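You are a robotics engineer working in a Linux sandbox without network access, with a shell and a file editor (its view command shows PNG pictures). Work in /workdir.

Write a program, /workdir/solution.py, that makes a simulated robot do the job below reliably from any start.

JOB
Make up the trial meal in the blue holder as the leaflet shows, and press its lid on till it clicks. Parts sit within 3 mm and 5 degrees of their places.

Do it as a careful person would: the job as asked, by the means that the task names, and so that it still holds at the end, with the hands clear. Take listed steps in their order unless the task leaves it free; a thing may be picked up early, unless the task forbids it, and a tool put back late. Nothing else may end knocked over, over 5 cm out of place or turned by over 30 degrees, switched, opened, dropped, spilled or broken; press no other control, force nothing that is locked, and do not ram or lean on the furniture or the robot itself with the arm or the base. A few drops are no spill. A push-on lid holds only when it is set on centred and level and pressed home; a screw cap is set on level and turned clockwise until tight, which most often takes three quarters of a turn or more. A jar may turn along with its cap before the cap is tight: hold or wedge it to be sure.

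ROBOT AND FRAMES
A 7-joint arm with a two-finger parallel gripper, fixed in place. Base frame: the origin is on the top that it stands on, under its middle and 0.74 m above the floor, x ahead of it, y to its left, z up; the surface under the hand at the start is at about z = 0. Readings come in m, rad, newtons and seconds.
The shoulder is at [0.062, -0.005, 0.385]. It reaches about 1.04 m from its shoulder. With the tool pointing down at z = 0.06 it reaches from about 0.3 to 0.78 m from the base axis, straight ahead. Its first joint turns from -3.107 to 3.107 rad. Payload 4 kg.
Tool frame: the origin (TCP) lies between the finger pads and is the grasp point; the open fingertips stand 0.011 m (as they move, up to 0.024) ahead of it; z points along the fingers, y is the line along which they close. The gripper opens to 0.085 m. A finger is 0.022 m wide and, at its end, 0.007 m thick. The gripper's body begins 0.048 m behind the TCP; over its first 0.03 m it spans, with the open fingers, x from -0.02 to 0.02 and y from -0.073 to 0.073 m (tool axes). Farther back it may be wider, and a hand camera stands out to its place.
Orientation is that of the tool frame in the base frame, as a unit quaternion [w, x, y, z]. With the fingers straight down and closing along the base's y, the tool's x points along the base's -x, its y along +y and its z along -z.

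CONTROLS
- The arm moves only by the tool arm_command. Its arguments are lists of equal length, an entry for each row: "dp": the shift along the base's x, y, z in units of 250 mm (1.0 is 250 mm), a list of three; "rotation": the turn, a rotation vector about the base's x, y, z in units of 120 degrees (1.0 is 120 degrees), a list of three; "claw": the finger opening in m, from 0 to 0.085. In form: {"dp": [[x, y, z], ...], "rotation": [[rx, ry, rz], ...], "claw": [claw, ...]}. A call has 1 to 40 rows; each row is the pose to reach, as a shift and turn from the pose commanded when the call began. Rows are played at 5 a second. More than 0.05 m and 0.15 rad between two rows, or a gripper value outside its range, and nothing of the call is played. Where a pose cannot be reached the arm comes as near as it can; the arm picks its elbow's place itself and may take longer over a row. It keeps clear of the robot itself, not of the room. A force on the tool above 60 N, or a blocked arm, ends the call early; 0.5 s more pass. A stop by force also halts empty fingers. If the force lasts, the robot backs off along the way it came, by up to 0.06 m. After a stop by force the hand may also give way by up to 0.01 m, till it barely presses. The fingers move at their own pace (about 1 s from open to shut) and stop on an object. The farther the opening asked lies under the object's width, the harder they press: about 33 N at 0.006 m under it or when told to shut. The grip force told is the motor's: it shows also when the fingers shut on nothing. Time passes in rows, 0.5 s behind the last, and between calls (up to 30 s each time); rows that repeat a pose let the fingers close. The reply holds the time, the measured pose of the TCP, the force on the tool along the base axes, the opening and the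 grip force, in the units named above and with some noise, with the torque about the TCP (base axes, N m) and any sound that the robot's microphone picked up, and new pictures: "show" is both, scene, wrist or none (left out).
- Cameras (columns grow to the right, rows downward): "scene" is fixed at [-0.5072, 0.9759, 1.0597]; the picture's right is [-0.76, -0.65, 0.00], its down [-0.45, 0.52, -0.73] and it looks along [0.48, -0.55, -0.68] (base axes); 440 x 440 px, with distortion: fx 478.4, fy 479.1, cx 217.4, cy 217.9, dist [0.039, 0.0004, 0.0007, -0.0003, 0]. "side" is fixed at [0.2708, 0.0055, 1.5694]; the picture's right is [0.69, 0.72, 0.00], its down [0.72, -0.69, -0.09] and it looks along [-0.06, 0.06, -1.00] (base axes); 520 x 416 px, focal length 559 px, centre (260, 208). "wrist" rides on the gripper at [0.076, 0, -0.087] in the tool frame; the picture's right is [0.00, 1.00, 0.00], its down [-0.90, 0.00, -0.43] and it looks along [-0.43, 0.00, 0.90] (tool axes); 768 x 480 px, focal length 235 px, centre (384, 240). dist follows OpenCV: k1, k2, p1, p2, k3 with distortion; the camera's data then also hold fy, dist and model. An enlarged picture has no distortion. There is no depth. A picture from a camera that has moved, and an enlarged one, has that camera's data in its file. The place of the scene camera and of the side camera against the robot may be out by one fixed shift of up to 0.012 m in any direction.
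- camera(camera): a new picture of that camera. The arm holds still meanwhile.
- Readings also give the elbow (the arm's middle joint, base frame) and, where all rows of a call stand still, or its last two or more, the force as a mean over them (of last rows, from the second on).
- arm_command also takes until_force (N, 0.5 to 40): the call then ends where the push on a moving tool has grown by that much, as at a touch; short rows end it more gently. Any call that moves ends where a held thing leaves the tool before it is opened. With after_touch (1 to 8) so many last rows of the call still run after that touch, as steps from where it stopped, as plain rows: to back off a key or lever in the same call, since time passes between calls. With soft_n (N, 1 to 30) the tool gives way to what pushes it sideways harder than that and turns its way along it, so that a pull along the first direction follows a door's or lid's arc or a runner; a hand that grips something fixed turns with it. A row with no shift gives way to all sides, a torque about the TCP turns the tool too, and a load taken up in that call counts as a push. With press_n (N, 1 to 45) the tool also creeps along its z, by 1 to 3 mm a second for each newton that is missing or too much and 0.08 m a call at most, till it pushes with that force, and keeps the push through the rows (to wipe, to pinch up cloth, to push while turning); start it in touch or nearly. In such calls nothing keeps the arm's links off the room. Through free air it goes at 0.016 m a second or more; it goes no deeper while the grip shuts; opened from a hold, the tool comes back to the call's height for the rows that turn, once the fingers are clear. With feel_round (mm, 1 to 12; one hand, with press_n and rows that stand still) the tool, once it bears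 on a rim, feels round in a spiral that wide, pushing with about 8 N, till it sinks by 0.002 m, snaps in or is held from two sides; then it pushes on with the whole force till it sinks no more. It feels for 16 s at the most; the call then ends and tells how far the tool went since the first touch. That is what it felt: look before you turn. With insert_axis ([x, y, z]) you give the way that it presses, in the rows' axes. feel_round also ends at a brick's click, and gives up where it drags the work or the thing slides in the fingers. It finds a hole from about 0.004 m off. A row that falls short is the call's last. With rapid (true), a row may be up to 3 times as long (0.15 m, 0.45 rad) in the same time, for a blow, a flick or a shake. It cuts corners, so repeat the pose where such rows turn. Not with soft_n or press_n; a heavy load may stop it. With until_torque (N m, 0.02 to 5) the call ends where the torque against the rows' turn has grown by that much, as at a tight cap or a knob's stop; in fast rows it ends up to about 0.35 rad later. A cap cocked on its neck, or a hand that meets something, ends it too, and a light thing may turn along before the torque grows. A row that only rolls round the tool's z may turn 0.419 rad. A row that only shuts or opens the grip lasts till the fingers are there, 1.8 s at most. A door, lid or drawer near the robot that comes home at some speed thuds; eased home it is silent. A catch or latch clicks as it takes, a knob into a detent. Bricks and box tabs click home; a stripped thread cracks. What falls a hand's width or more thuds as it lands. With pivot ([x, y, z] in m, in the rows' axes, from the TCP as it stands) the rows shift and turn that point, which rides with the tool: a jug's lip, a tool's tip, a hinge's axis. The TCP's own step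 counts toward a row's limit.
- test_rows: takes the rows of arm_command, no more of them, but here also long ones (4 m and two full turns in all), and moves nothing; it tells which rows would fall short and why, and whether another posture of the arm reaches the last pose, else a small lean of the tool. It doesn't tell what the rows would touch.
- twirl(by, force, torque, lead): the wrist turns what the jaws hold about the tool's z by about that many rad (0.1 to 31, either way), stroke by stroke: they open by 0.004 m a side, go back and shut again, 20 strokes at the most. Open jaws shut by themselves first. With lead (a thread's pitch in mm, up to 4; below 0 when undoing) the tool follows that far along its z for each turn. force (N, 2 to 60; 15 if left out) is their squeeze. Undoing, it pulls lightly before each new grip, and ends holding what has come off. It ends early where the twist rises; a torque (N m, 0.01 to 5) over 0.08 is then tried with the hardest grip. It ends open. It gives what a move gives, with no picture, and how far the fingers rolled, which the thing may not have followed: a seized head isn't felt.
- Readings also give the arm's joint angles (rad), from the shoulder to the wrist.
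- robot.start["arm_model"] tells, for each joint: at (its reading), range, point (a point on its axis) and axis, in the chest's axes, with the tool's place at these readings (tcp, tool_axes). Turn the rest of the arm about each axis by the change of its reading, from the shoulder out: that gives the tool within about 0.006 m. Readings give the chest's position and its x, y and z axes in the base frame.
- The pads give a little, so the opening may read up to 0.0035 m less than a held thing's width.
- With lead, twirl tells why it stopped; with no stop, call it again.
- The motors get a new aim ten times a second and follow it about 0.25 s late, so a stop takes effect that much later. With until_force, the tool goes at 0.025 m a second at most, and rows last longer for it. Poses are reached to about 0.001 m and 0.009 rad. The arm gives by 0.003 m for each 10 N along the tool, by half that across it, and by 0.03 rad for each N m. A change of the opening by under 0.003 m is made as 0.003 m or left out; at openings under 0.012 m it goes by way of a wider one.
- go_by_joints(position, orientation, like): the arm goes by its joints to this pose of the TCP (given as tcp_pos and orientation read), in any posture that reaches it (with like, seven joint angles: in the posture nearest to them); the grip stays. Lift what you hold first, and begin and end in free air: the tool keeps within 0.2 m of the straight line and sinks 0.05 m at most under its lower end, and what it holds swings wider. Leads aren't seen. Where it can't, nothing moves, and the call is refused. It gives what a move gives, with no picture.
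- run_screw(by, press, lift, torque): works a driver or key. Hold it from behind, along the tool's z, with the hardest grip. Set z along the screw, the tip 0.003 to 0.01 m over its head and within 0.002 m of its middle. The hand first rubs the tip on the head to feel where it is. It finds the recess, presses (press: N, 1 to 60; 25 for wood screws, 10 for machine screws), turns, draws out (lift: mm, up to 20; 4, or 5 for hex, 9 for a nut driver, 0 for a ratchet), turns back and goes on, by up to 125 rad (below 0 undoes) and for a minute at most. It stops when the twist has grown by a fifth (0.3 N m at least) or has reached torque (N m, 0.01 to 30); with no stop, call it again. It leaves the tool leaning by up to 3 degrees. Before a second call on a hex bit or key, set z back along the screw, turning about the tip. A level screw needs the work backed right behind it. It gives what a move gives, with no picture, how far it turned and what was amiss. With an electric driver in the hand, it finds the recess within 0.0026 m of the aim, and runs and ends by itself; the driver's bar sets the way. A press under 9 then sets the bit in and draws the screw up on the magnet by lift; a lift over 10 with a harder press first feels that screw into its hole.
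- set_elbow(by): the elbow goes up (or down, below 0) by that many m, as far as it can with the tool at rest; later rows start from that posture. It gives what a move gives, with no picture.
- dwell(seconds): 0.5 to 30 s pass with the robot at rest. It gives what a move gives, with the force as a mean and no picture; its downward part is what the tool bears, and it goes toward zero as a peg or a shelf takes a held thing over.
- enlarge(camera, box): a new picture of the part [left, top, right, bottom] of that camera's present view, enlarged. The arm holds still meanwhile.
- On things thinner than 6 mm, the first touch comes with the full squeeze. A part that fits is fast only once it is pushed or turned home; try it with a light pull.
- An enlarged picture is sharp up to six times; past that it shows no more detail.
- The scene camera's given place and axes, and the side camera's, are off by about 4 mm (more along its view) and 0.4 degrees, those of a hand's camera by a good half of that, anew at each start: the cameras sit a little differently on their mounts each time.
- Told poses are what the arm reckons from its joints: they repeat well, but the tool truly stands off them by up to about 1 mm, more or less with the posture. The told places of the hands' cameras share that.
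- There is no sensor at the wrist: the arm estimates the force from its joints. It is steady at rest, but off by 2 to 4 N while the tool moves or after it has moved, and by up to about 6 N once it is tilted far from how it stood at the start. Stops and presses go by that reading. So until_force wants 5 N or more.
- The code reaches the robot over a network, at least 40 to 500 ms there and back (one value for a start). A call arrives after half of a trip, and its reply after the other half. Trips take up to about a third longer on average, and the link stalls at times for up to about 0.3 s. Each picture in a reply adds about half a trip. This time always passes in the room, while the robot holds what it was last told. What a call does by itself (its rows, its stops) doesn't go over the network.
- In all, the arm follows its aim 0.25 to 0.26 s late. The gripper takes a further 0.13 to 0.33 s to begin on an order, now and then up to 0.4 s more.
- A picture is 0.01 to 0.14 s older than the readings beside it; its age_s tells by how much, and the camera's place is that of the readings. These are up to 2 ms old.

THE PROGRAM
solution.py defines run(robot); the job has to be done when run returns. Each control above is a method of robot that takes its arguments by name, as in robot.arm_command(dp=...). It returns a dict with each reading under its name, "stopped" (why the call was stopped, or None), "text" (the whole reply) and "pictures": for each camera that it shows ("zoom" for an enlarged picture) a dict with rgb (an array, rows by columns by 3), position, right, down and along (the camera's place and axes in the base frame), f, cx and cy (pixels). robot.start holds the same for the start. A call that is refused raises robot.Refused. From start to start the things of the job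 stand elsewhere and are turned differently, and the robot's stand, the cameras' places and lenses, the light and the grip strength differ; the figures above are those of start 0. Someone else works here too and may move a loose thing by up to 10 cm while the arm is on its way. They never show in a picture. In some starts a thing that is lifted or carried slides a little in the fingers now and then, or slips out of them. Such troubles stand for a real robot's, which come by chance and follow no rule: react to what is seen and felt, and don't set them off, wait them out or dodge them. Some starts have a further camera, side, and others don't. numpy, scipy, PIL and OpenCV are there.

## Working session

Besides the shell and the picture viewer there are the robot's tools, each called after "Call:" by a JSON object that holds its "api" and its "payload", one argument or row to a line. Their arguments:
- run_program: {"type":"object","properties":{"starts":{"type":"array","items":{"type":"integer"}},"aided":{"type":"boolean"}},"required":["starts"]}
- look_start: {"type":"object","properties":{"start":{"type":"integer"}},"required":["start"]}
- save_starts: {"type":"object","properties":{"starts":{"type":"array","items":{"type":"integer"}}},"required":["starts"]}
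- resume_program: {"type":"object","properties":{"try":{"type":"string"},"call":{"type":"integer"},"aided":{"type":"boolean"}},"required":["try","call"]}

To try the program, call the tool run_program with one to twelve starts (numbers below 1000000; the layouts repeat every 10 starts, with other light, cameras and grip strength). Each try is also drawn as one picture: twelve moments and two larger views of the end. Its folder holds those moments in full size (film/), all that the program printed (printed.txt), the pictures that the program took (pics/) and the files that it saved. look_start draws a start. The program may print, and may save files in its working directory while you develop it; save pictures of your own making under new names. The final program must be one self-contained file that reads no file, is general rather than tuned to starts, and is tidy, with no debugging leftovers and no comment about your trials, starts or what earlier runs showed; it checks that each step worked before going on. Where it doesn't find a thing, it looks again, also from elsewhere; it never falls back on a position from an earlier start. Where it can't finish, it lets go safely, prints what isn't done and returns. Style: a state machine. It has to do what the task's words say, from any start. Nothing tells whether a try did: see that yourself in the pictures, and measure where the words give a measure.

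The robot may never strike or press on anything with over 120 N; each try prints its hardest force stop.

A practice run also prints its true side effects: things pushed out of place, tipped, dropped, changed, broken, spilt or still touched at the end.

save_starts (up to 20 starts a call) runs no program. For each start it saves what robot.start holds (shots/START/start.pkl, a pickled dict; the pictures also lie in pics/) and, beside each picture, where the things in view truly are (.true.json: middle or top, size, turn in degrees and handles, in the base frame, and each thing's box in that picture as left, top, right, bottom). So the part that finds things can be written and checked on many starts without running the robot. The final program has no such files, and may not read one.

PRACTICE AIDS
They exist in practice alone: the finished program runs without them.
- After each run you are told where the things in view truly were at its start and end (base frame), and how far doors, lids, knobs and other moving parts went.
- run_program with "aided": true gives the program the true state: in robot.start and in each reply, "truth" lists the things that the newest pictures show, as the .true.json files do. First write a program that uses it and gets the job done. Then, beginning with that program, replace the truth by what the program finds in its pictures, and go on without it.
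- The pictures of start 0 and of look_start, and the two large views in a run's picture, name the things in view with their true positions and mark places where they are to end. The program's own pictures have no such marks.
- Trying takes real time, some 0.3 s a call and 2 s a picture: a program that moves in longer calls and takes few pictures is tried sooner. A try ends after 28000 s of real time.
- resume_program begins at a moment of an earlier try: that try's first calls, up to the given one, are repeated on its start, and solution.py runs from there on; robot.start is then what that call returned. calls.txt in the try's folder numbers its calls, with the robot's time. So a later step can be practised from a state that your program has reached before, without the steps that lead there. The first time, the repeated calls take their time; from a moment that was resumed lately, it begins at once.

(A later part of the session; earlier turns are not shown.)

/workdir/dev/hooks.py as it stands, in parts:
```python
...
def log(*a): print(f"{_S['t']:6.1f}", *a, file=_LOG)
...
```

```bash
cd /workdir; grep -v '  #' runs/016_start40/log.txt | cut -c1-260 | head -n 330 | grep -v "^ *[0-9.]*     " | cut -c1-230
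```

```text
   0.0 STATE begin 
  75.6  holder [0.2396 0.1999 0.     4.7132] err [ 0.0015 -0.0006 -0.      0.0028  0.0043  0.002 ] leaflet [0.4837 0.1878 0.     4.852 ] tray [0.198  0.4157 0.     0.0181] lid [ 0.2988 -0.0218  0.      6.3189] mats [(array([0.1805
  75.6  cpu 9.1
  75.6 STATE fetch_tray 
  95.8 STATE seat_tray 
 104.8    slide [0.7 1.7 6.4]
 113.5    lower_flat 0.6
 116.4 STATE inspect 
 118.5  tray [-0.8 -0.8] -0.0 err [-1.2  0.7] z 0.008 tilt 0 yaw -90.0
 118.5  inside 0 
 118.5 STATE fetch_food ('meatball', array([0.5043, 0.5402, 0.    ]))
 126.5    red_food meatball truth frozen meatball scores [1.0, 0.81] redness 0.328
 137.2  piece [0.5081 0.5432 0.    ] [0. 0.] err [-0.9  0.2] z 0.059 tilt 0 yaw -48.0 k 2795 lean 0 foot [0.     0.     0.0393]
 137.2 STATE place_food ('meatball', array([0.5081, 0.5432, 0.    ]))
 140.7    carry_food off [0.0, 0.0] drop 2.5 hd -180 lean 0
 140.7    slide [0.7]
 146.5 STATE inspect ('meatball', array([0.5081, 0.5432, 0.    ]))
 150.3  tray [-0.3 -0.5] -0.1 err [-0.9  0.2] z 0.008 tilt 0 yaw -90.0
 150.3  inside 1 m0[-0.0, -0.4]
 150.3 STATE fetch_food ('meatball', array([0.1042, 0.6773, 0.    ]))
 161.0    red_food meatball truth frozen meatball scores [1.0, 0.79] redness 0.34
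 169.5  piece [0.1051 0.6783 0.01  ] [0. 0.] err [-0.9  0.3] z 0.058 tilt 1 yaw 56.0 k 2722 lean 0 foot [0.     0.     0.0393]
 169.5  cpu 3.0
 169.5 STATE place_food ('meatball', array([0.1051, 0.6783, 0.01  ]))
 176.1    carry_food off [0.0, 0.0] drop 2.5 hd 135 lean 0
 176.1    slide [0.6]
 181.9 STATE inspect ('meatball', array([0.1051, 0.6783, 0.01  ]))
 186.3  tray [-0.9 -0.6] -0.1 err [-1.   0.9] z 0.008 tilt 0 yaw -90.0
 186.3  inside 2 m0[0.3, -0.1] m1[0.3, -1.2]
 186.3 STATE fetch_food ('meatball', array([0.1267, 0.6173, 0.    ]))
 194.2    red_food meatball truth frozen meatball scores [1.0, 0.84] redness 0.341
 207.4  piece [0.1267 0.6188 0.01  ] [0. 0.] err [-0.3 -0.2] z 0.058 tilt 0 yaw 115.0 k 2609 lean 0 foot [-0.      0.      0.0393]
 207.4 STATE place_food ('meatball', array([0.1267, 0.6188, 0.01  ]))
 215.4    carry_food off [0.0, 0.0] drop 2.5 hd 150 lean -0
 215.4    slide [0.6]
 221.2 STATE inspect ('meatball', array([0.1267, 0.6188, 0.01  ]))
 224.4  tray [-0.6 -0.7] -0.0 err [-1.2  0.5] z 0.008 tilt 0 yaw -90.0
 224.4  inside 3 m0[0.5, -0.1] m1[0.3, -1.1] m2[0.9, -0.6]
 224.4 STATE fetch_food ('meatball', array([0.4169, 0.4201, 0.    ]))
 231.4    red_food meatball truth frozen meatball scores [1.0, 0.81] redness 0.329
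 244.0  piece [0.417  0.4236 0.    ] [0. 0.] err [-0.   0.6] z 0.059 tilt 1 yaw 10.0 k 2762 lean 0 foot [0.     0.     0.0333]
 244.0 STATE place_food ('meatball', array([0.417 , 0.4236, 0.    ]))
 246.7    carry_food off [23.0, 0.0] drop 0.5 hd 90 lean 0
 246.7    slide [0.9]
 252.8 STATE inspect ('meatball', array([0.417 , 0.4236, 0.    ]))
 254.9  tray [-0.9 -0.7] -0.0 err [-1.2  0.9] z 0.008 tilt 0 yaw -90.0
 254.9  inside 4 m0[0.4, -0.1] m1[0.2, -1.1] m2[0.9, -0.6] m3[24.2, -0.4]
 254.9 STATE nudge ('meatball', array([0.2768, 0.2585, 0.012 ]))
 269.6 STATE inspect ('meatball', array([0.2772, 0.2827, 0.012 ]))
 271.9  tray [-0.9 -0.8] -0.0 err [-1.2  0.8] z 0.008 tilt 0 yaw -90.0
 271.9  inside 4 m0[0.5, -0.1] m1[0.1, -1.1] m2[0.8, -0.7] m3[-0.2, 0.2]
 271.9 STATE fetch_food ('meatball', array([0.3544, 0.44  , 0.    ]))
 279.6    red_food meatball truth frozen meatball scores [1.0, 0.96] redness 0.316
 288.4  piece [0.354  0.4423 0.    ] [0. 0.] err [-0.   0.3] z 0.058 tilt 1 yaw -56.0 k 3003 lean 0 foot [0.     0.     0.0393]
 288.4 STATE place_food ('meatball', array([0.354 , 0.4423, 0.    ]))
 293.6    carry_food off [0.0, 0.0] drop 2.5 hd 90 lean 0
 293.6    slide [1.2]
 299.5 STATE inspect ('meatball', array([0.354 , 0.4423, 0.    ]))
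 301.6  tray [-0.8 -0.8] -0.0 err [-1.3  0.7] z 0.008 tilt 0 yaw -90.0
 301.6  inside 5 m0[0.4, -0.2] m1[0.2, -1.2] m2[0.8, -0.8] m3[-0.2, 0.1] m4[0.4, -0.1]
 301.6 STATE fetch_food ('meatball', array([0.0144, 0.4498, 0.    ]))
 309.3    red_food meatball truth frozen meatball scores [1.0, 0.81] redness 0.332
 320.8  piece [0.0103 0.4527 0.    ] [0. 0.] err [-0.7 -0.3] z 0.058 tilt 0 yaw 4.0 k 2943 lean 0 foot [0.     0.     0.0393]
 320.8  cpu 3.6
 320.8 STATE place_food ('meatball', array([0.0103, 0.4527, 0.    ]))
 324.6    carry_food off [0.0, 0.0] drop 12.5 hd 90 lean 0
 324.6    slide [0.6]
 329.8 STATE inspect ('meatball', array([0.0103, 0.4527, 0.    ]))
 331.8  tray [-0.9 -0.9] -0.0 err [-1.4  0.8] z 0.008 tilt 0 yaw -90.0
 331.8  inside 6 m0[0.5, -0.2] m1[0.3, -1.2] m2[1.1, -0.6] m3[-0.1, 0.2] m4[0.1, 0.0] m5[0.5, 0.1]
 331.8 STATE fetch_food ('gravy pellet', array([ 0.3124, -0.14  ,  0.    ]))
 342.9    red_food gravy pellet truth gravy pellet scores [0.72, 0.98] redness 0.41
 351.9  piece [ 0.3124 -0.1385  0.01  ] [0. 0.] err [-0.6 -0.5] z 0.058 tilt 0 yaw 15.0 k 2943 lean 0 foot [0.     0.     0.0323]
 351.9  cpu 3.8
 351.9 STATE place_food ('gravy pellet', array([ 0.3124, -0.1385,  0.01  ]))
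 358.0    carry_food off [23.0, -0.0] drop 0.5 hd 90 lean 0
 358.0    slide [0.1]
 364.0 STATE inspect ('gravy pellet', array([ 0.3124, -0.1385,  0.01  ]))
 366.8  tray [-0.9 -0.7] -0.0 err [-1.1  0.8] z 0.008 tilt 0 yaw -90.0
 366.8  inside 7 m0[0.5, -0.1] m1[0.2, -1.0] m2[0.9, -0.7] m3[-0.2, 0.3] m4[0.0, 0.2] m5[0.3, 0.2] g0[23.5, -1.1]
 366.8 STATE nudge ('gravy pellet', array([0.2022, 0.2592, 0.012 ]))
 386.5 STATE inspect ('gravy pellet', array([0.2032, 0.2827, 0.012 ]))
 388.5  tray [-0.8 -0.6] -0.0 err [-1.1  0.8] z 0.008 tilt 0 yaw -90.0
 388.5  inside 7 m0[0.6, 0.0] m1[0.3, -1.0] m2[1.0, -0.6] m3[-0.0, 0.2] m4[0.2, 0.3] m5[0.6, 0.1] g0[1.1, 0.6]
 388.5 STATE fetch_food ('gravy pellet', array([ 0.4299, -0.1899,  0.    ]))
 396.2    red_food gravy pellet truth gravy pellet scores [0.68, 0.87] redness 0.404
 407.2  piece [ 0.4299 -0.1897  0.    ] [0. 0.] err [-0.1  0.3] z 0.058 tilt 0 yaw 180.0 k 2943 lean 8 foot [0.0015 0.     0.035 ]
 407.2 STATE place_food ('gravy pellet', array([ 0.4299, -0.1897,  0.    ]))
 411.7    carry_food off [0.0, 0.0] drop 8.5 hd 105 lean 8
 411.7    slide [0.6]
 417.3 STATE inspect ('gravy pellet', array([ 0.4299, -0.1897,  0.    ]))
 419.6  tray [-0.9 -0.8] -0.0 err [-1.2  0.8] z 0.008 tilt 0 yaw -90.0
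 419.6  inside 8 m0[0.5, -0.1] m1[0.2, -1.1] m2[0.9, -0.6] m3[-0.2, 0.2] m4[0.1, 0.2] m5[0.3, 0.3] g0[1.2, 0.6] g1[0.6, -0.5]
 419.6 STATE fetch_food ('gravy pellet', array([ 0.4724, -0.1349,  0.    ]))
 428.2    red_food gravy pellet truth gravy pellet scores [0.66, 0.93] redness 0.428
 436.8  piece [ 0.4714 -0.1368  0.    ] [0. 0.] err [-0.6  0.2] z 0.058 tilt 0 yaw -159.0 k 2943 lean 0 foot [0.     0.     0.0353]
 436.8  cpu 4.6
 436.8 STATE place_food ('gravy pellet', array([ 0.4714, -0.1368,  0.    ]))
 446.4    carry_food off [0.0, 0.0] drop 8.5 hd 90 lean 0
 446.4    slide [0.4]
 451.8 STATE inspect ('gravy pellet', array([ 0.4714, -0.1368,  0.    ]))
 454.3  tray [-0.8 -0.9] -0.1 err [-1.4  0.8] z 0.008 tilt 0 yaw -90.0
 454.3  inside 9 m0[0.5, -0.3] m1[0.3, -1.1] m2[1.0, -0.7] m3[-0.1, 0.1] m4[0.1, 0.1] m5[0.4, 0.1] g0[1.5, 0.6] g1[0.7, -0.5] g2[0.7, -0.5]
 454.3 STATE fetch_food ('rice portion', array([ 0.0549, -0.2027,  0.    ]))
 476.6  piece [ 0.0561 -0.2001  0.    ] [0. 0.] err [ 0.1 -1.1] z 0.058 tilt 0 yaw -4.0 k 2943 lean 16 foot [0.0047 0.     0.0376]
 476.6 STATE place_food ('rice portion', array([ 0.0561, -0.2001,  0.    ]))
 484.1    carry_food off [0.0, 0.0] drop 4.5 hd 90 lean 16
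 484.1    slide [-0.4]
 489.9 STATE inspect ('rice portion', array([ 0.0561, -0.2001,  0.    ]))
 492.9  tray [-0.5 -0.9] -0.0 err [-1.3  0.5] z 0.008 tilt 0 yaw -90.0
 492.9  inside 10 m0[0.6, -0.1] m1[0.4, -1.1] m2[1.1, -0.8] m3[0.1, 0.1] m4[0.2, 0.1] m5[0.5, 0.1] g0[1.5, 0.7] g1[0.7, -0.5] g2[0.8, -0.4] r0[0.9, -1.4]
 492.9 STATE fetch_food ('rice portion', array([ 0.34, -0.27,  0.  ]))
 511.2 TROUBLE fetch_food stopped in row 3: the held thing left the tool; the commanded pose is now the measured one
 511.2  piece [ 0.3408 -0.2689  0.01  ] [0. 0.] err [1.8 1.1] z -0.004 tilt 21 yaw -29.0 k 2943 lean 4 foot [0.0012 0.     0.0382]
 511.2  cpu 3.8
 511.2 STATE recover ('rice portion', array([ 0.3408, -0.2689,  0.01  ]))
 512.8 STATE survey ('rice portion', array([ 0.3408, -0.2689,  0.01  ]))
 557.5  holder [0.2396 0.1999 0.     4.7132] err [ 0.0015 -0.0006 -0.      0.0028  0.0043  0.002 ] leaflet [0.4837 0.1878 0.     4.852 ] tray [0.2387 0.2005 0.008  4.7128] lid [ 0.2985 -0.0188  0.      6.284 ] mats [(array([0.1808
 557.5  cpu 5.5
 557.5 STATE inspect ('rice portion', array([ 0.3408, -0.2689,  0.01  ]))
 565.3  tray [-0.9 -0.9] -0.0 err [-1.3  0.8] z 0.008 tilt 0 yaw -90.0
 565.3  inside 10 m0[0.3, -0.3] m1[0.2, -1.1] m2[1.0, -0.8] m3[-0.2, 0.1] m4[-0.0, 0.1] m5[0.3, 0.1] g0[1.4, 0.6] g1[0.5, -0.6] g2[0.6, -0.5] r0[0.7, -1.4]
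 565.3 STATE fetch_food ('rice portion', array([ 0.3375, -0.2725,  0.    ]))
 588.0  piece [ 0.3385 -0.271   0.01  ] [0. 0.] err [1.5 1. ] z -0.004 tilt 20 yaw -31.0 k 2943 lean 4 foot [0.0012 0.     0.0382]
 588.0  cpu 3.5
 588.0 STATE place_food ('rice portion', array([ 0.3385, -0.271 ,  0.01  ]))
 592.3    carry_food off [0.0, 0.0] drop 2.5 hd 75 lean 4
 592.3    slide [-4.1]
 592.3 STATE put_aside ('rice portion', array([ 0.3385, -0.271 ,  0.01  ]))
 595.4    carry_food off [-30.7, 113.3] drop 0.5 hd 120 lean 4
 601.9 STATE inspect ('rice portion', array([ 0.3385, -0.271 ,  0.01  ]))
 604.6  tray [-1.2 -0.9] -0.1 err [-1.3  1.1] z 0.008 tilt 0 yaw -90.0
 604.6  inside 10 m0[0.5, -0.1] m1[0.1, -1.1] m2[0.9, -0.7] m3[-0.1, 0.0] m4[0.0, 0.1] m5[0.2, 0.2] g0[1.7, 0.7] g1[0.5, -0.4] g2[0.5, -0.4] r0[0.6, -1.4]
 604.6 STATE fetch_food ('rice portion', array([0.3796, 0.2001, 0.    ]))
 609.3  piece [0.3796 0.2001 0.    ] [0. 0.] err [168.6  31.1] z 0.012 tilt 0 yaw 85.0 k 2943 lean 0 foot None
 609.3 STATE survey ('rice portion', array([0.3796, 0.2001, 0.    ]))
 654.1  holder [0.2396 0.1999 0.     4.7132] err [ 0.0015 -0.0006 -0.      0.0028  0.0043  0.002 ] leaflet [0.4837 0.1878 0.     4.852 ] tray [0.2387 0.2011 0.008  4.7123] lid [ 0.2985 -0.0213  0.      6.284 ] mats [(array([0.1806
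 654.1  cpu 5.2
 654.1 STATE inspect ('rice portion', array([0.3796, 0.2001, 0.    ]))
 661.7  tray [-1. -1.] -0.0 err [-1.4  0.9] z 0.008 tilt 0 yaw -90.0
 661.7  inside 10 m0[0.4, -0.2] m1[0.2, -1.2] m2[0.9, -0.8] m3[-0.3, 0.1] m4[0.1, 0.2] m5[0.4, 0.0] g0[1.2, 0.3] g1[0.5, -0.6] g2[0.5, -0.5] r0[0.7, -1.5]
 661.7 STATE fetch_food ('rice portion', array([ 0.3375, -0.275 ,  0.    ]))
 680.2 TROUBLE fetch_food stopped in row 3: the held thing left the tool; the commanded pose is now the measured one
 680.2  piece [ 0.337  -0.2728  0.008 ] [0. 0.] err [1.  0.2] z -0.003 tilt 19 yaw -31.0 k 2943 lean 4 foot [0.0012 0.     0.0382]
 680.2  cpu 3.8
 680.2 STATE recover ('rice portion', array([ 0.337 , -0.2728,  0.008 ]))
 681.8 STATE survey ('rice portion', array([ 0.337 , -0.2728,  0.008 ]))
 732.4  holder [0.2396 0.1999 0.     4.7132] err [ 0.0015 -0.0006 -0.      0.0028  0.0043  0.002 ] leaflet [0.4837 0.1878 0.     4.852 ] tray [0.2386 0.2009 0.008  4.7125] lid [ 0.2988 -0.0218  0.      6.3189] mats [(array([0.1806
 732.4  cpu 5.2
 732.4 STATE inspect ('rice portion', array([ 0.337 , -0.2728,  0.008 ]))
 739.9  tray [-0.9 -0.8] -0.1 err [-1.2  0.9] z 0.008 tilt 0 yaw -90.0
 739.9  inside 10 m0[0.3, -0.1] m1[0.1, -1.2] m2[0.8, -0.8] m3[-0.3, 0.2] m4[-0.0, 0.3] m5[0.3, 0.1] g0[1.2, 0.5] g1[0.5, -0.5] g2[0.5, -0.5] r0[0.7, -1.4]
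 739.9 STATE fetch_food ('rice portion', array([ 0.335, -0.275,  0.   ]))
 759.0 TROUBLE fetch_food the fingers did not shut on a rice portion
 759.0  piece [ 0.3359 -0.2736  0.008 ] [0. 0.] err [3.9 5.4] z -0.001 tilt 23 yaw -36.0 k 2943 lean 4 foot None
 759.0  cpu 3.7
 759.0 STATE recover ('rice portion', array([ 0.3359, -0.2736,  0.008 ]))
 760.7 STATE survey ('rice portion', array([ 0.3359, -0.2736,  0.008 ]))
 808.8  holder [0.2396 0.1999 0.     4.7132] err [ 0.0015 -0.0006 -0.      0.0028  0.0043  0.002 ] leaflet [0.4837 0.1878 0.     4.852 ] tray [0.2388 0.2009 0.008  4.7122] lid [ 0.2988 -0.0218  0.      6.3189] mats [(array([0.1806
 808.8  cpu 5.2
 808.8 STATE inspect ('rice portion', array([ 0.3359, -0.2736,  0.008 ]))
 816.3  tray [-1.  -0.8] -0.0 err [-1.2  1. ] z 0.008 tilt 0 yaw -90.0
 816.3  inside 10 m0[0.2, -0.2] m1[0.1, -1.1] m2[0.9, -0.6] m3[-0.3, 0.2] m4[-0.1, 0.1] m5[0.3, -0.0] g0[1.2, 0.6] g1[0.5, -0.4] g2[0.4, -0.4] r0[0.6, -1.3]
 816.3 STATE fetch_food ('rice portion', array([ 0.335, -0.28 ,  0.   ]))
 838.0 TROUBLE fetch_food stopped in row 3: the held thing left the tool; the commanded pose is now the measured one
 838.0  piece [ 0.3344 -0.2798  0.008 ] [0. 0.] err [ 0.4 -0.8] z -0.003 tilt 15 yaw -34.0 k 2943 lean 4 foot [0.0012 0.     0.0382]
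 838.0  cpu 3.8
 838.0 STATE recover ('rice portion', array([ 0.3344, -0.2798,  0.008 ]))
 839.6 STATE survey ('rice portion', array([ 0.3344, -0.2798,  0.008 ]))
 889.8  holder [0.2396 0.1999 0.     4.7132] err [ 0.0015 -0.0006 -0.      0.0028  0.0043  0.002 ] leaflet [0.4837 0.1878 0.     4.852 ] tray [0.2388 0.201  0.008  4.7124] lid [ 0.2985 -0.0213  0.      6.284 ] mats [(array([0.1807
 889.8  cpu 5.2
 889.8 STATE inspect ('rice portion', array([ 0.3344, -0.2798,  0.008 ]))
 897.2  tray [-1.  -0.8] -0.0 err [-1.2  0.9] z 0.008 tilt 0 yaw -90.0
 897.2  inside 10 m0[0.4, -0.1] m1[0.2, -1.1] m2[0.8, -0.8] m3[-0.1, 0.2] m4[0.0, 0.2] m5[0.4, 0.1] g0[1.5, 0.6] g1[0.6, -0.4] g2[0.6, -0.4] r0[0.7, -1.3]
 897.2 STATE fetch_food ('rice portion', array([ 0.3325, -0.2825,  0.    ]))
 915.9  piece [ 0.3333 -0.2794  0.0044] [0.14 0.04] err [0.3 0.6] z 0.051 tilt 15 yaw -34.0 k 3239 lean 0 foot [0.     0.     0.0343]
 915.9 STATE put_aside ('rice portion', array([ 0.3333, -0.2794,  0.0044]))
 922.5    carry_food off [-30.6, 113.2] drop 3.7 hd 120 lean 0
 928.7 STATE inspect ('rice portion', array([ 0.3333, -0.2794,  0.0044]))
 931.3  tray [-0.9 -0.9] 0.0 err [-1.3  0.9] z 0.008 tilt 0 yaw -90.0
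 931.3  inside 10 m0[0.3, -0.1] m1[0.1, -1.2] m2[0.8, -0.8] m3[-0.2, 0.2] m4[0.0, 0.1] m5[0.2, 0.1] g0[1.2, 0.5] g1[0.4, -0.6] g2[0.4, -0.5] r0[0.7, -1.5]
 931.3 STATE fetch_food ('rice portion', array([0.3796, 0.2001, 0.    ]))
 952.2  piece [0.3798 0.1994 0.    ] [0. 0.] err [-0.2  0.4] z 0.059 tilt 0 yaw 59.0 k 3239 lean 4 foot [0.0012 0.     0.0382]
 952.2  cpu 5.0
 952.2 STATE place_food ('rice portion', array([0.3798, 0.1994, 0.    ]))
 959.3    carry_food off [0.0, 0.0] drop 2.5 hd 75 lean 4
 959.3    slide [-0.9]
 965.0 STATE inspect ('rice portion', array([0.3798, 0.1994, 0.    ]))
 967.1  tray [-1.1 -1. ] -0.0 err [-1.4  1.1] z 0.008 tilt 0 yaw -90.0
 967.1  inside 11 m0[0.5, -0.2] m1[0.2, -1.1] m2[0.9, -0.8] m3[-0.0, 0.1] m4[0.0, 0.1] m5[0.4, -0.0] g0[2.0, 0.8] g1[0.5, -0.5] g2[0.5, -0.5] r0[0.7, -1.4] r1[1.0, -0.6]
 967.1 STATE fetch_food ('pea portion', array([ 0.2224, -0.2001,  0.    ]))
 993.7  piece [ 0.2212 -0.1982  0.008 ] [0. 0.] err [ 1.2 -0.2] z 0.06 tilt 0 yaw 121.0 k 3239 lean 20 foot [0.0043 0.     0.035 ]
 993.7  cpu 3.2
 993.7 STATE place_food ('pea portion', array([ 0.2212, -0.1982,  0.008 ]))
1000.9    carry_food off [-0.0, 17.0] drop 0.5 hd 165 lean 20
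1000.9    slide [-0.7]
1006.7 STATE inspect ('pea portion', array([ 0.2212, -0.1982,  0.008 ]))
1011.2  tray [-0.6 -0.2] -0.1 err [-0.6  0.5] z 0.008 tilt 0 yaw -90.0
1011.2  inside 12 m0[-0.5, -0.4] m1[-0.6, -1.0] m2[0.2, -0.7] m3[-1.0, 0.2] m4[-0.7, -0.2] m5[-0.3, -0.2] g0[0.5, 0.4] g1[-0.2, -0.4] g2[-0.2, -0.4] r0[-0.0, -1.2] r1[0.3, -0.4] p0[-0.8, 17.7]
1011.2 STATE nudge ('pea portion', array([0.2208, 0.121 , 0.012 ]))
1033.8 STATE inspect ('pea portion', array([0.2031, 0.1203, 0.012 ]))
1038.0  tray [-1.1 -0.8] -0.0 err [-1.3  1. ] z 0.008 tilt 0 yaw -90.0
1038.0  inside 12 m0[0.4, -0.2] m1[0.2, -1.1] m2[0.9, -0.8] m3[-0.2, 0.2] m4[0.0, 0.1] m5[0.3, 0.2] g0[1.3, 0.7] g1[0.5, -0.4] g2[0.6, -0.4] r0[0.7, -1.3] r1[1.0, -0.6] p0[0.0, -0.7]
1038.0 STATE fetch_food ('pea portion', array([ 0.1725, -0.3176,  0.    ]))
1057.5  piece [ 0.1729 -0.3136  0.    ] [0. 0.] err [-0.1 -0.6] z 0.058 tilt 0 yaw 149.0 k 3239 lean 16 foot [0.003  0.     0.0338]
1057.5 STATE place_food ('pea portion', array([ 0.1729, -0.3136,  0.    ]))
1069.3    carry_food off [0.0, -23.0] drop 0.5 hd -180 lean 16
1069.3    slide [1.4]
1075.1 STATE inspect ('pea portion', array([ 0.1729, -0.3136,  0.    ]))
1078.9  tray [-0.5 -0.5] -0.1 err [-0.9  0.4] z 0.008 tilt 0 yaw -90.0
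1078.9  inside 13 m0[-0.3, -0.3] m1[-0.6, -1.1] m2[0.2, -0.8] m3[-1.2, -0.2] m4[-0.7, -0.5] m5[-0.4, -0.1] g0[0.6, 0.5] g1[-0.3, -0.4] g2[-0.3, -0.5] r0[-0.0, -1.3] r1[0.4, -0.5] p0[-0.6, -0.7] p1[-0.1, -23.2]
1078.9 STATE nudge ('pea portion', array([0.2525, 0.1203, 0.012 ]))
1102.5 STATE inspect ('pea portion', array([0.2756, 0.1202, 0.012 ]))
1106.3  tray [-0.2 -0.3] -0.0 err [-0.7  0.1] z 0.008 tilt 0 yaw -90.0
1106.3  inside 13 m0[-0.2, -0.1] m1[-0.5, -1.2] m2[0.4, -0.7] m3[-1.0, 0.2] m4[-0.5, 0.1] m5[-0.4, 0.3] g0[0.9, 0.8] g1[-0.2, -0.3] g2[-0.1, -0.3] r0[0.1, -1.2] r1[0.5, -0.4] p0[-0.2, -1.0] p1[-0.8, 0.8]
1106.3 STATE fetch_food ('pea portion', array([ 0.4549, -0.2424,  0.    ]))
1128.2  piece [ 0.455  -0.2423  0.    ] [0. 0.] err [-1.   0.7] z 0.058 tilt 0 yaw -38.0 k 3239 lean 16 foot [0.0039 0.     0.0367]
1128.2 STATE place_food ('pea portion', array([ 0.455 , -0.2423,  0.    ]))
1135.0    carry_food off [0.0, 0.0] drop 12.5 hd 165 lean 16
1135.0    slide [1.3]
1140.0 STATE inspect ('pea portion', array([ 0.455 , -0.2423,  0.    ]))
1144.2  tray [-0.2 -0.4] -0.0 err [-0.9  0.1] z 0.008 tilt 0 yaw -90.0
1144.2  inside 14 m0[-0.1, -0.2] m1[-0.5, -1.2] m2[0.4, -0.7] m3[-0.8, 0.1] m4[-0.6, 0.3] m5[-0.5, 0.2] g0[1.1, 1.1] g1[-0.2, -0.3] g2[-0.1, -0.4] r0[0.1, -1.3] r1[0.5, -0.4] p0[-0.2, -1.3] p1[-0.8, 0.6] p2[-0.1, -2.3]
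1144.2 STATE fetch_lid 
1165.8 STATE press_lid 
1169.7    slide [  1.1  -2.5 -50. ]
1177.0    lower_flat 3.5
1181.4 STATE check_lid 
1185.2 STATE finish 
```

```bash
cd /workdir; cat > dev/sh.sh <<'E'
#!/bin/bash
# short view of a log: last 'inside' entries only
grep -v '  #' $1/log.txt | grep -v "^ *[0-9.]*     " | grep -v "STATE inspect\|STATE place_food\| tray \[\| cpu \| holder \[" | sed -E "s/array\(//; s/\]\)\)/]/; s/frozen //; s/ +/ /g" | awk '/ inside /{s=$1" in "$3; for(i=4;i<NF;i+=2){k=substr($i,1,2); v=$i $(i+1); t=v; gsub(/[a-z][0-9]\[|\].*/,"",t); split(t,a,","); if(!(k in X) || (a[1]-X[k])^2+(a[2]-Y[k])^2>1.5 || v ~ /\?/) s=s" "v; X[k]=a[1]; Y[k]=a[2]}; print s; next} {print}' | cut -c1-170
E
chmod +x dev/sh.sh; dev/sh.sh runs/016_start41
```

```text
 0.0 STATE begin 
 81.2 STATE fetch_tray 
 104.5 STATE seat_tray 
 113.9 slide [-1.1 0.1 6.7]
 117.7 lower_flat 0.8
122.8 in 0
 122.8 STATE fetch_food ('meatball', [0.7388, 0.2758, 0. ]
 134.4 red_food meatball truth meatball scores [1.0, 0.92] redness 0.313
 148.6 piece [0.7366 0.2754 0. ] [0. 0.] err [-2.4 -0.6] z 0.058 tilt 0 yaw 109.0 k 2045 lean -6 foot [-0.0017 0. 0.0392]
 152.7 carry_food off [0.0, 0.0] drop 3.5 hd -180 lean -6
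 152.7 slide [-1.4]
162.2 in 1 m0[-2.3,-1.2]
 162.2 STATE fetch_food ('meatball', [0.631 , 0.4155, 0. ]
 172.5 red_food meatball truth meatball scores [1.0, 0.82] redness 0.31
 181.2 piece [0.6319 0.4141 0. ] [0. 0.] err [-0.1 -0.9] z 0.058 tilt 0 yaw -58.0 k 2836 lean 4 foot [0.0011 0. 0.0392]
 191.7 carry_food off [0.0, 0.0] drop 2.5 hd 135 lean 4
 191.7 slide [-1.5]
200.6 in 2 m1[-2.4,0.3]
 200.6 STATE nudge ('meatball', [ 0.3262, -0.0185, 0.012 ]
224.9 in 2 m1[0.8,0.4]
 224.9 STATE fetch_food ('meatball', [0.6593, 0.1786, 0. ]
 237.0 red_food meatball truth meatball scores [1.0, 0.84] redness 0.318
 245.8 piece [0.6532 0.179 0.01 ] [0. 0.] err [-1.8 -1. ] z 0.058 tilt 0 yaw -169.0 k 2814 lean 0 foot [0. 0. 0.0393]
 251.6 carry_food off [0.0, 0.0] drop 2.5 hd 150 lean 0
 251.6 slide [-0.3]
261.1 in 3 m0[-3.4,-1.2] m1[-0.7,0.1] m2[-3.7,1.3]
 261.1 STATE fetch_food ('meatball', [0.3727, 0.0302, 0.012 ]
 261.1 TROUBLE fetch_food there is no room for the fingers at a meatball
 261.1 piece [0.3727 0.0302 0.012 ] [0. 0.] err [-0.3 0.2] z 0.012 tilt 0 yaw 123.0 k 2814 lean 0 foot None
 261.1 STATE recover ('meatball', [0.3727, 0.0302, 0.012 ]
 263.9 STATE survey ('meatball', [0.3727, 0.0302, 0.012 ]
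321.2 in 3
 321.2 STATE fetch_food ('meatball', [0.373 , 0.0307, 0.012 ]
 321.2 TROUBLE fetch_food there is no room for the fingers at a meatball
 321.2 piece [0.373 0.0307 0.012 ] [0. 0.] err [-0. 0.7] z 0.012 tilt 0 yaw 123.0 k 2814 lean 0 foot None
 321.2 STATE recover ('meatball', [0.373 , 0.0307, 0.012 ]
 323.9 STATE survey ('meatball', [0.373 , 0.0307, 0.012 ]
380.1 in 3
 380.1 STATE fetch_food ('meatball', [0.3728, 0.0304, 0.012 ]
 380.1 TROUBLE fetch_food there is no room for the fingers at a meatball
 380.1 piece [0.3728 0.0304 0.012 ] [0. 0.] err [-0.2 0.4] z 0.012 tilt 0 yaw 123.0 k 2814 lean 0 foot None
 380.1 STATE recover ('meatball', [0.3728, 0.0304, 0.012 ]
 383.1 STATE survey ('meatball', [0.3728, 0.0304, 0.012 ]
436.9 in 3
 436.9 STATE fetch_food ('meatball', [0.3729, 0.0305, 0.012 ]
 436.9 TROUBLE fetch_food there is no room for the fingers at a meatball
 436.9 piece [0.3729 0.0305 0.012 ] [0. 0.] err [-0.1 0.5] z 0.012 tilt 0 yaw 123.0 k 2814 lean 0 foot None
 436.9 STATE recover ('meatball', [0.3729, 0.0305, 0.012 ]
 439.9 STATE survey ('meatball', [0.3729, 0.0305, 0.012 ]
496.2 in 3 m1[-1.0,0.3]?0.60
 496.2 STATE fetch_food ('meatball', [0.373 , 0.0303, 0.012 ]
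 496.2 TROUBLE fetch_food there is no room for the fingers at a meatball
 496.2 piece [0.373 0.0303 0.012 ] [0. 0.] err [-0. 0.3] z 0.012 tilt 0 yaw 123.0 k 2814 lean 0 foot None
 496.2 STATE recover ('meatball', [0.373 , 0.0303, 0.012 ]
 499.4 STATE survey ('meatball', [0.373 , 0.0303, 0.012 ]
555.7 in 3 m1[-1.0,0.4]?0.60
 555.7 STATE nudge ('meatball', [0.351 , 0.0052, 0.012 ]
579.5 in 3 m2[-2.3,-1.4]
 579.5 STATE fetch_food ('meatball', [0.5196, 0.3889, 0. ]
 590.3 red_food meatball truth meatball scores [1.0, 0.74] redness 0.305
 599.5 piece [0.5174 0.3903 0.0031] [0. 0.] err [-0.6 -0.7] z 0.055 tilt 1 yaw 164.0 k 2917 lean 0 foot [0. 0. 0.0333]
 609.2 carry_food off [23.0, 0.0] drop 0.5 hd 90 lean 0
 609.2 slide [-0.7]
617.8 in 4 m1[-1.0,0.4]?0.59 m3[23.5,2.5]
 617.8 STATE nudge ('meatball', [ 0.3804, -0.0156, 0.012 ]
636.8 in 4 m1[-1.1,0.5]?0.60 m3[-1.6,-1.8]
 636.8 STATE fetch_food ('meatball', [ 0.4401, -0.0972, 0. ]
 645.7 red_food meatball truth meatball scores [1.0, 0.83] redness 0.314
 660.3 piece [ 0.4354 -0.095 0.003 ] [0. 0.] err [-0.6 0. ] z 0.055 tilt 0 yaw 149.0 k 2917 lean 0 foot [0. 0. 0.0393]
 668.0 carry_food off [0.0, 0.0] drop 2.5 hd 90 lean 0
 668.0 slide [-0.]
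676.2 in 5 m2[-1.6,-1.8]?0.60 m4[1.8,1.7]
 676.2 STATE fetch_food ('meatball', [0.3464, 0.3288, 0. ]
 688.6 red_food meatball truth meatball scores [1.0, 0.83] redness 0.317
 698.1 piece [0.3438 0.3268 0. ] [0. 0.] err [-0.2 -0.2] z 0.058 tilt 0 yaw -50.0 k 2524 lean 0 foot [0. 0. 0.0393]
 704.3 carry_food off [0.0, 0.0] drop 11.5 hd 90 lean 0
 704.3 slide [-1.4]
712.0 in 6 m4[1.1,1.1]?0.57 m5[-1.5,3.2]
 712.0 STATE fetch_food ('gravy pellet', [-0.0284, -0.3288, 0. ]
 726.0 red_food gravy pellet truth gravy pellet scores [0.65, 0.97] redness 0.433
 736.3 piece [-0.029 -0.3247 0.01 ] [0. 0.] err [1. 0.3] z 0.058 tilt 0 yaw 156.0 k 2524 lean 4 foot [0.0006 0. 0.0323]
 743.5 carry_food off [26.0, 0.0] drop 0.5 hd 90 lean 4
 743.5 slide [-3.1]
 743.5 STATE put_aside ('gravy pellet', [-0.029 , -0.3247, 0.01 ]
 746.5 carry_food off [81.6, 166.4] drop 0.5 hd 120 lean 4
755.7 in 6
 755.7 STATE fetch_food ('gravy pellet', [ 0.403 , -0.1202, 0. ]
 775.2 TROUBLE fetch_food stopped in row 5: the held thing left the tool; the commanded pose is now the measured one
 775.2 piece [ 0.4014 -0.1195 0. ] [0. 0.] err [-0.6 1.5] z 0.0 tilt 0 yaw -109.0 k 2524 lean 4 foot [0.0006 0. 0.0323]
 775.2 STATE recover ('gravy pellet', [ 0.4014, -0.1195, 0. ]
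 776.6 STATE survey ('gravy pellet', [ 0.4014, -0.1195, 0. ]
829.9 in 6
 829.9 STATE fetch_food ('gravy pellet', [ 0.4047, -0.1255, 0. ]
 841.8 red_food gravy pellet truth gravy pellet scores [0.66, 0.98] redness 0.418
 852.3 piece [ 0.4006 -0.12 0. ] [0. 0.] err [-0.4 1. ] z 0.058 tilt 0 yaw -109.0 k 2524 lean 4 foot [0.0006 0. 0.0323]
 854.8 carry_food off [26.0, 0.0] drop 0.5 hd 90 lean 4
 854.8 slide [-1.3]
863.2 in 7 g0[24.9,1.5]
 863.2 STATE nudge ('gravy pellet', [0.3264, 0.0364, 0.012 ]
888.3 in 7 g0[0.5,0.4]
 888.3 STATE fetch_food ('gravy pellet', [ 0.0777, -0.3889, 0. ]
 903.1 red_food gravy pellet truth gravy pellet scores [0.7, 1.0] redness 0.385
 913.2 piece [ 0.0781 -0.3829 0.01 ] [0. 0.] err [0.1 1.1] z 0.058 tilt 0 yaw -144.0 k 2524 lean 12 foot [0.0027 0. 0.035 ]
 917.8 carry_food off [0.0, 0.0] drop 8.5 hd 105 lean 12
 917.8 slide [-1.5]
925.9 in 8 g1[-0.3,1.5]
 925.9 STATE fetch_food ('gravy pellet', [ 0.2209, -0.3695, 0. ]
 941.2 red_food gravy pellet truth gravy pellet scores [0.65, 0.94] redness 0.409
 952.1 piece [ 0.222 -0.3627 0. ] [0. 0.] err [0. 1.3] z 0.058 tilt 1 yaw -102.0 k 2524 lean 0 foot [0. 0. 0.0353]
 961.5 carry_food off [0.0, 0.0] drop 8.5 hd 90 lean 0
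 961.5 slide [-1.9]
969.4 in 9 g2[0.0,1.7]
 969.4 STATE fetch_food ('rice portion', [ 0.0141, -0.244 , 0. ]
 998.3 piece [ 0.0149 -0.2426 0.01 ] [0. 0.] err [-0.1 0.4] z 0.058 tilt 0 yaw -68.0 k 2155 lean 8 foot [0.0024 0. 0.0381]
1007.6 carry_food off [0.0, 0.0] drop 2.5 hd 90 lean 8
1007.6 slide [-3.4]
1007.6 STATE put_aside ('rice portion', [ 0.0149, -0.2426, 0.01 ]
1012.8 carry_food off [18.4, 167.5] drop 0.5 hd 105 lean 8
1022.4 in 9
1022.4 STATE fetch_food ('rice portion', [ 0.3747, -0.1626, 0. ]
1044.6 piece [ 0.3746 -0.1613 0. ] [0. 0.] err [-0.4 0.7] z 0.058 tilt 0 yaw 6.0 k 2625 lean 8 foot [0.0024 0. 0.0381]
1049.5 carry_food off [0.0, 0.0] drop 2.5 hd 90 lean 8
1049.5 slide [-2.4]
1049.5 STATE put_aside ('rice portion', [ 0.3746, -0.1613, 0. ]
1057.0 carry_food off [18.2, 167.7] drop 0.5 hd 105 lean 8
1066.6 in 9 m2[-1.0,-0.9]
1066.6 STATE fetch_food ('rice portion', [ 0.3747, -0.1626, 0. ]
1087.1 TROUBLE fetch_food stopped in row 6: the held thing left the tool; the commanded pose is now the measured one
1087.1 piece [ 0.3747 -0.1615 0. ] [0. 0.] err [1.7 4.5] z 0.0 tilt 0 yaw -1.0 k 1804 lean 8 foot [0.0024 0. 0.0381]
1087.1 STATE recover ('rice portion', [ 0.3747, -0.1615, 0. ]
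1088.5 STATE survey ('rice portion', [ 0.3747, -0.1615, 0. ]
1146.2 in 9 m4[1.5,1.4]?0.60
1146.2 STATE fetch_food ('rice portion', [ 0.3765, -0.1679, 0. ]
1173.2 piece [ 0.3713 -0.1643 0. ] [0. 0.] err [-1.7 0.7] z 0.058 tilt 0 yaw -1.0 k 3241 lean 8 foot [0.0024 0. 0.0381]
1181.1 carry_food off [0.0, 0.0] drop 2.5 hd 90 lean 8
1181.1 slide [-1.4]
1189.5 in 10 r0[0.2,0.8]
1189.5 STATE fetch_food ('rice portion', [ 0.0901, -0.5109, 0. ]
1211.7 piece [ 0.0883 -0.5073 0. ] [0. 0.] err [0.3 1.7] z 0.058 tilt 0 yaw -91.0 k 2232 lean 8 foot [0.0024 0. 0.0381]
1221.6 carry_food off [0.0, 0.0] drop 4.5 hd 75 lean 8
1221.6 slide [-1.8]
1229.7 in 11 r1[0.5,2.2]
1229.7 STATE fetch_food ('pea portion', [-0.1203, -0.2157, 0. ]
1253.5 piece [-0.1205 -0.2054 0. ] [0. 0.] err [-0.5 0.6] z 0.058 tilt 0 yaw -177.0 k 2000 lean 20 foot [0.0043 0. 0.035 ]
1260.2 carry_food off [0.0, 17.0] drop 0.5 hd 165 lean 20
1260.2 slide [-1.1]
1270.3 in 12 r0[1.2,1.9] r1[1.7,2.6] p0[0.5,17.5]
1270.3 STATE nudge ('pea portion', [ 0.2404, -0.0715, 0.012 ]
1303.1 in 12 g1[0.0,0.6]?0.57 p0[0.5,-0.2]
1303.1 STATE fetch_food ('pea portion', [-0.0955, -0.3076, 0. ]
1328.1 piece [-0.0954 -0.299 0. ] [0. 0.] err [0.6 2. ] z 0.059 tilt 0 yaw -17.0 k 2000 lean 20 foot [0.0038 0. 0.0335]
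1339.4 carry_food off [0.0, -23.0] drop 0.5 hd -180 lean 20
1339.4 slide [-1.]
1349.1 in 13 p1[-0.6,-21.8]
1349.1 STATE nudge ('pea portion', [ 0.2645, -0.0944, 0.012 ]
1376.9 in 13 p1[0.2,0.6]
1376.9 STATE fetch_food ('pea portion', [ 0.1608, -0.4791, 0. ]
1401.3 piece [ 0.1611 -0.4731 0. ] [0. 0.] err [-0.9 0.9] z 0.058 tilt 0 yaw -19.0 k 2025 lean 12 foot [0.0029 0. 0.0369]
1405.7 carry_food off [0.0, 0.0] drop 11.5 hd 165 lean 12
1405.7 slide [-0.8]
1414.8 in 14 m4[1.5,1.1]?0.59 p2[-0.6,0.1]
1414.8 STATE fetch_lid 
1442.6 STATE press_lid 
1447.0 slide [-0.1 0.2 19. ]
1452.9 lower_flat 6.4
1456.0 slide [-0.5 0.3 13.6]
1465.2 lower_flat 6.3
1468.3 slide [-0.5 0.5 12.4]
1472.0 lower_flat 6.5
1473.7 TROUBLE press_lid the lid does not click
1473.7 STATE recover 
1475.1 STATE put_aside 
1485.5 STATE survey 
1541.0 in 14 m3[-0.7,-1.8]?0.59 r0[0.2,0.8] p0[-0.5,-0.7]
1541.0 STATE fetch_lid 
1577.2 STATE press_lid 
1586.9 slide [ -1.4 -4. -29.8]
1596.5 lower_flat 6.8
1599.6 slide [-0.8 -0.3 7.9]
1607.9 lower_flat 5.9
1612.4 STATE check_lid 
1615.9 STATE finish 
```

```bash
cd /workdir; for r in 40 41; do grep "holder" runs/016_start$r/log.txt | head -1 | cut -c1-150; sed -n '/STATE fetch_lid/,$p' runs/016_start$r/log.txt | grep -v "^ *[0-9.]*     " | sed -E "s/ q \[[^]]*\]//; s/ +/ /g" | cut -c1-190 | grep -v survey | head -n 42; done; cat dev/recal.py
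```

```text
  75.6  holder [0.2396 0.1999 0.     4.7132] err [ 0.0015 -0.0006 -0.      0.0028  0.0043  0.002 ] leaflet [0.4837 0.1878 0.     4.852 ] tray [0.198  
1144.2 STATE fetch_lid 
1149.2 #616 arm 16 [0.3577, -0.0969, 0.1835] w 0.0341 0.2 F [0.0, 0.5, 0.0] 
1149.2 #617 PIC p0617_fetch_lid
1151.2 #618 arm 6 [0.2681, -0.0773, 0.2094] w 0.0341 0.1 F [1.2, 0.4, 0.3] 
1151.2 #619 PIC p0619_fetch_lid
1153.0 #620 arm 3 [0.2682, -0.0773, 0.2093] w 0.046 0.0 F [1.3, 0.4, 0.2] 
1156.8 #621 arm 16 [0.3086, -0.0205, 0.0941] w 0.046 0.0 F [1.1, -1.0, 0.0] 
1157.6 #622 arm 1 [0.3086, -0.0204, 0.0943] w 0.046 0.0 F [1.0, -1.1, -0.2] 
1159.0 #623 arm 4 [0.31, -0.0205, 0.0944] w 0.046 0.0 F [0.4, -0.5, 0.7] 
1162.0 #624 arm 12 {'until_force': 6.0} [0.3101, -0.0203, 0.0362] w 0.046 0.1 F [0.6, 1.4, 1.1] 
1163.8 #625 arm 3 [0.31, -0.0201, 0.0362] w 0.022 25.2 F [1.0, 0.6, 0.8] 
1165.8 #626 arm 7 [0.3097, -0.02, 0.0959] w 0.022 24.9 F [-0.3, 0.1, -1.4] 
1165.8 STATE press_lid 
1169.7 #627 arm 16 [0.2392, 0.2109, 0.1204] w 0.022 24.8 F [0.2, -1.7, -0.3] 
1169.7 #628 PIC p0628_press_lid
1169.7 slide [ 1.1 -2.5 -50. ]
1171.3 #629 arm 4 [0.2397, 0.2085, 0.1182] w 0.022 24.5 F [-0.7, -0.1, 0.1] 
1172.1 #630 arm 1 [0.2395, 0.2072, 0.1184] w 0.022 25.3 F [0.1, 0.6, -0.3] 
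1173.5 #631 arm 4 [0.2396, 0.2074, 0.1182] w 0.022 24.4 F [0.2, 0.5, -0.5] 
1175.1 #632 arm 5 [0.239, 0.2074, 0.0954] w 0.022 25.5 F [-0.7, 0.0, 0.6] 
1177.0 #633 arm 6 {'until_force': 6.0} [0.2398, 0.208, 0.0767] w 0.022 25.0 F [-0.5, -1.2, 2.7] stopped in row 6: the force on the tool changed by as much as was aske 
1177.0 lower_flat 3.5
1178.8 #634 arm 8 {'until_force': 20} [0.2396, 0.2082, 0.0752] w 0.022 24.7 F [-0.3, -0.9, 2.5] stopped in row 6: the force on the tool changed by as much as was aske snap 
1180.0 #635 arm 3 [0.2393, 0.2073, 0.0754] w 0.0449 0.0 F [-0.3, -0.2, 1.0] 
1181.4 #636 arm 4 [0.2393, 0.2074, 0.0912] w 0.0449 0.0 F [-1.7, 0.3, -2.6] 
1181.4 STATE check_lid 
1185.2 #637 arm 16 [0.315, 0.1991, 0.2017] w 0.0449 0.1 F [-1.2, -0.5, -0.9] 
1185.2 #638 PIC p0638_check_lid
1185.2 STATE finish 
1186.6 #639 arm 3 [0.3148, 0.1992, 0.2016] w 0.0449 0.1 F [-1.3, -0.4, -0.8] 
  81.2  holder [ 0.311  -0.0283  0.      3.9271] err [ 0.0001  0.0027  0.0009 -0.0139 -0.0008 -0.0013] leaflet [ 0.4824 -0.1705  0.      4.0425] tray 
1414.8 STATE fetch_lid 
1424.7 #699 arm 16 [0.1414, -0.285, 0.2229] w 0.0348 0.1 F [-2.9, -0.4, -0.2] 
1424.7 #700 PIC p0700_fetch_lid
1427.2 #701 arm 8 [0.089, -0.22, 0.2156] w 0.0348 0.1 F [0.9, 0.5, -1.2] 
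1427.2 #702 PIC p0702_fetch_lid
1429.2 #703 arm 3 [0.0891, -0.2201, 0.2154] w 0.0461 0.0 F [1.1, 0.7, -1.2] 
1433.4 #704 arm 18 [0.1721, -0.213, 0.0937] w 0.0461 0.1 F [-0.9, -1.0, -0.5] 
1434.3 #705 arm 1 [0.1721, -0.2129, 0.0939] w 0.0461 0.0 F [-0.8, -1.0, -0.6] 
1435.7 #706 arm 4 [0.1709, -0.2131, 0.0938] w 0.0461 0.0 F [-1.0, -1.9, -1.1] 
1438.8 #707 arm 12 {'until_force': 6.0} [0.1707, -0.214, 0.0353] w 0.0461 0.2 F [-2.6, -1.2, 0.1] 
1440.6 #708 arm 3 [0.1708, -0.2136, 0.0358] w 0.022 28.9 F [0.9, 0.3, 2.2] 
1442.6 #709 arm 7 [0.1708, -0.214, 0.0957] w 0.022 28.7 F [-0.2, -0.7, -1.0] 
1442.6 STATE press_lid 
1447.0 #710 arm 18 [0.3184, -0.0197, 0.1195] w 0.022 28.8 F [-0.4, -0.6, -0.9] 
1447.0 #711 PIC p0711_press_lid
1447.0 slide [-0.1 0.2 19. ]
1448.9 #712 arm 5 [0.318, -0.0197, 0.0965] w 0.022 28.4 F [-2.2, 0.2, -1.2] 
1449.7 #713 arm 1 [0.3177, -0.0197, 0.0964] w 0.022 28.8 F [-2.2, 0.2, -1.1] 
1451.2 #714 arm 4 [0.3189, -0.0195, 0.0964] w 0.022 28.8 F [-2.9, 1.1, -1.4] 
1452.9 #715 arm 6 {'until_force': 6.0} [0.3192, -0.0192, 0.0812] w 0.022 28.8 F [-3.3, 1.7, 0.6] stopped in row 6: the force on the tool changed by as much as was aske 
1452.9 lower_flat 6.4
1454.6 #716 arm 5 [0.3195, -0.0189, 0.1109] w 0.022 28.7 F [-1.5, -0.4, -3.3] 
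1456.0 #717 arm 4 [0.3181, -0.0192, 0.1194] w 0.022 29.2 F [-3.5, 0.8, -1.1] 
1456.0 #718 PIC p0718_press_lid
1456.0 slide [-0.5 0.3 13.6]
1458.0 #719 arm 5 [0.318, -0.019, 0.0965] w 0.022 29.5 F [-1.7, -0.6, -0.6] 
1458.8 #720 arm 1 [0.3182, -0.019, 0.0967] w 0.022 28.7 F [-1.6, -0.7, -0.4] 
1460.3 #721 arm 4 [0.3185, -0.0198, 0.0966] w 0.022 29.2 F [-2.0, 1.3, 0.4] 
1461.2 #722 arm 1 [0.3186, -0.0198, 0.0966] w 0.022 29.2 F [-1.7, 1.4, 0.5] 
1462.6 #723 arm 4 [0.3179, -0.0187, 0.0965] w 0.022 28.6 F [0.1, -0.5, -1.9] 
1463.5 #724 arm 1 [0.3181, -0.0187, 0.0966] w 0.022 28.8 F [0.3, -0.3, -1.7] 
1465.2 #725 arm 6 {'until_force': 6.0} [0.3187, -0.0189, 0.0811] w 0.022 29.1 F [-0.3, -0.7, 1.1] stopped in row 6: the force on the tool changed by as much as was aske 
1465.2 lower_flat 6.3
1466.9 #726 arm 5 [0.3183, -0.019, 0.1108] w 0.022 29.0 F [-1.8, -1.8, -1.3] 
1468.3 #727 arm 4 [0.3185, -0.0191, 0.1193] w 0.022 29.3 F [-1.3, -0.2, -0.9] 
1468.3 #728 PIC p0728_press_lid
1468.3 slide [-0.5 0.5 12.4]
1470.3 #729 arm 5 [0.3183, -0.0192, 0.0964] w 0.022 29.0 F [-2.3, -0.3, -1.0] 
1472.0 #730 arm 6 {'until_force': 6.0} [0.3188, -0.019, 0.0813] w 0.022 28.7 F [-0.4, -2.6, 1.7] stopped in row 6: the force on the tool changed by as much as was aske 
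1472.0 lower_flat 6.5
1473.7 #731 arm 5 [0.3183, -0.0191, 0.1118] w 0.022 28.8 F [-1.1, 0.8, -1.0] 
1473.7 TROUBLE press_lid the lid does not click
from lib import *
import os
CAL={}
for d in sorted(glob.glob('runs/01[45]_start3?')):
    M=[m for m in metas(d+'/p00*_survey.pkl')]; s=int(d[-2:]); ks=[i for i,m in enumerate(M) if m['width']<0.01]
    if ks:
        k=ks[0]; v=loadp(M[k]['file'],np.zeros(6))['view']; views=[]
        for m in M[k-3:k]:
            w=loadp(m['file'])['view']; w.camera=v.camera; views.append(w)
        px=find_fingertips(v)
        h,fit=fit_holder(views,v,holder_of(s)+[0.003,-0.002,0,0.01])
        print(s,px,(v.camera.error*1000).round(1),fit.round(2),((h-holder_of(s))*1000).round(1),v.pixels(v.tcp+v.tool_axes@FINGERTIPS)-px); CAL[d]=v.camera.error.copy()
    else:
        views=[loadp(m['file'],np.zeros(6))['view'] for m in M[11:14]]; cam=views[0].camera
        for w in views: w.camera=cam
        def shape(values):
            cam.error = values[3:] * [1, 1, 1, 2, 2, 2]
            return put(HOLDER, [values[0], values[1], 0, values[2] * 10])
        h=holder_of(s); values,fit=fit_body(views, shape, np.r_[h[:2], h[3] / 10, np.zeros(6)], "blue",(0.018, 0.008, 0.003, 0.002), prior=lambda v: v[3:] / 0.0025)
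        print(s,(cam.error*1000).round(1),fit); CAL[d]=cam.error.copy()
pickle.dump(CAL,open('dev/cal2.pkl','wb'))
```

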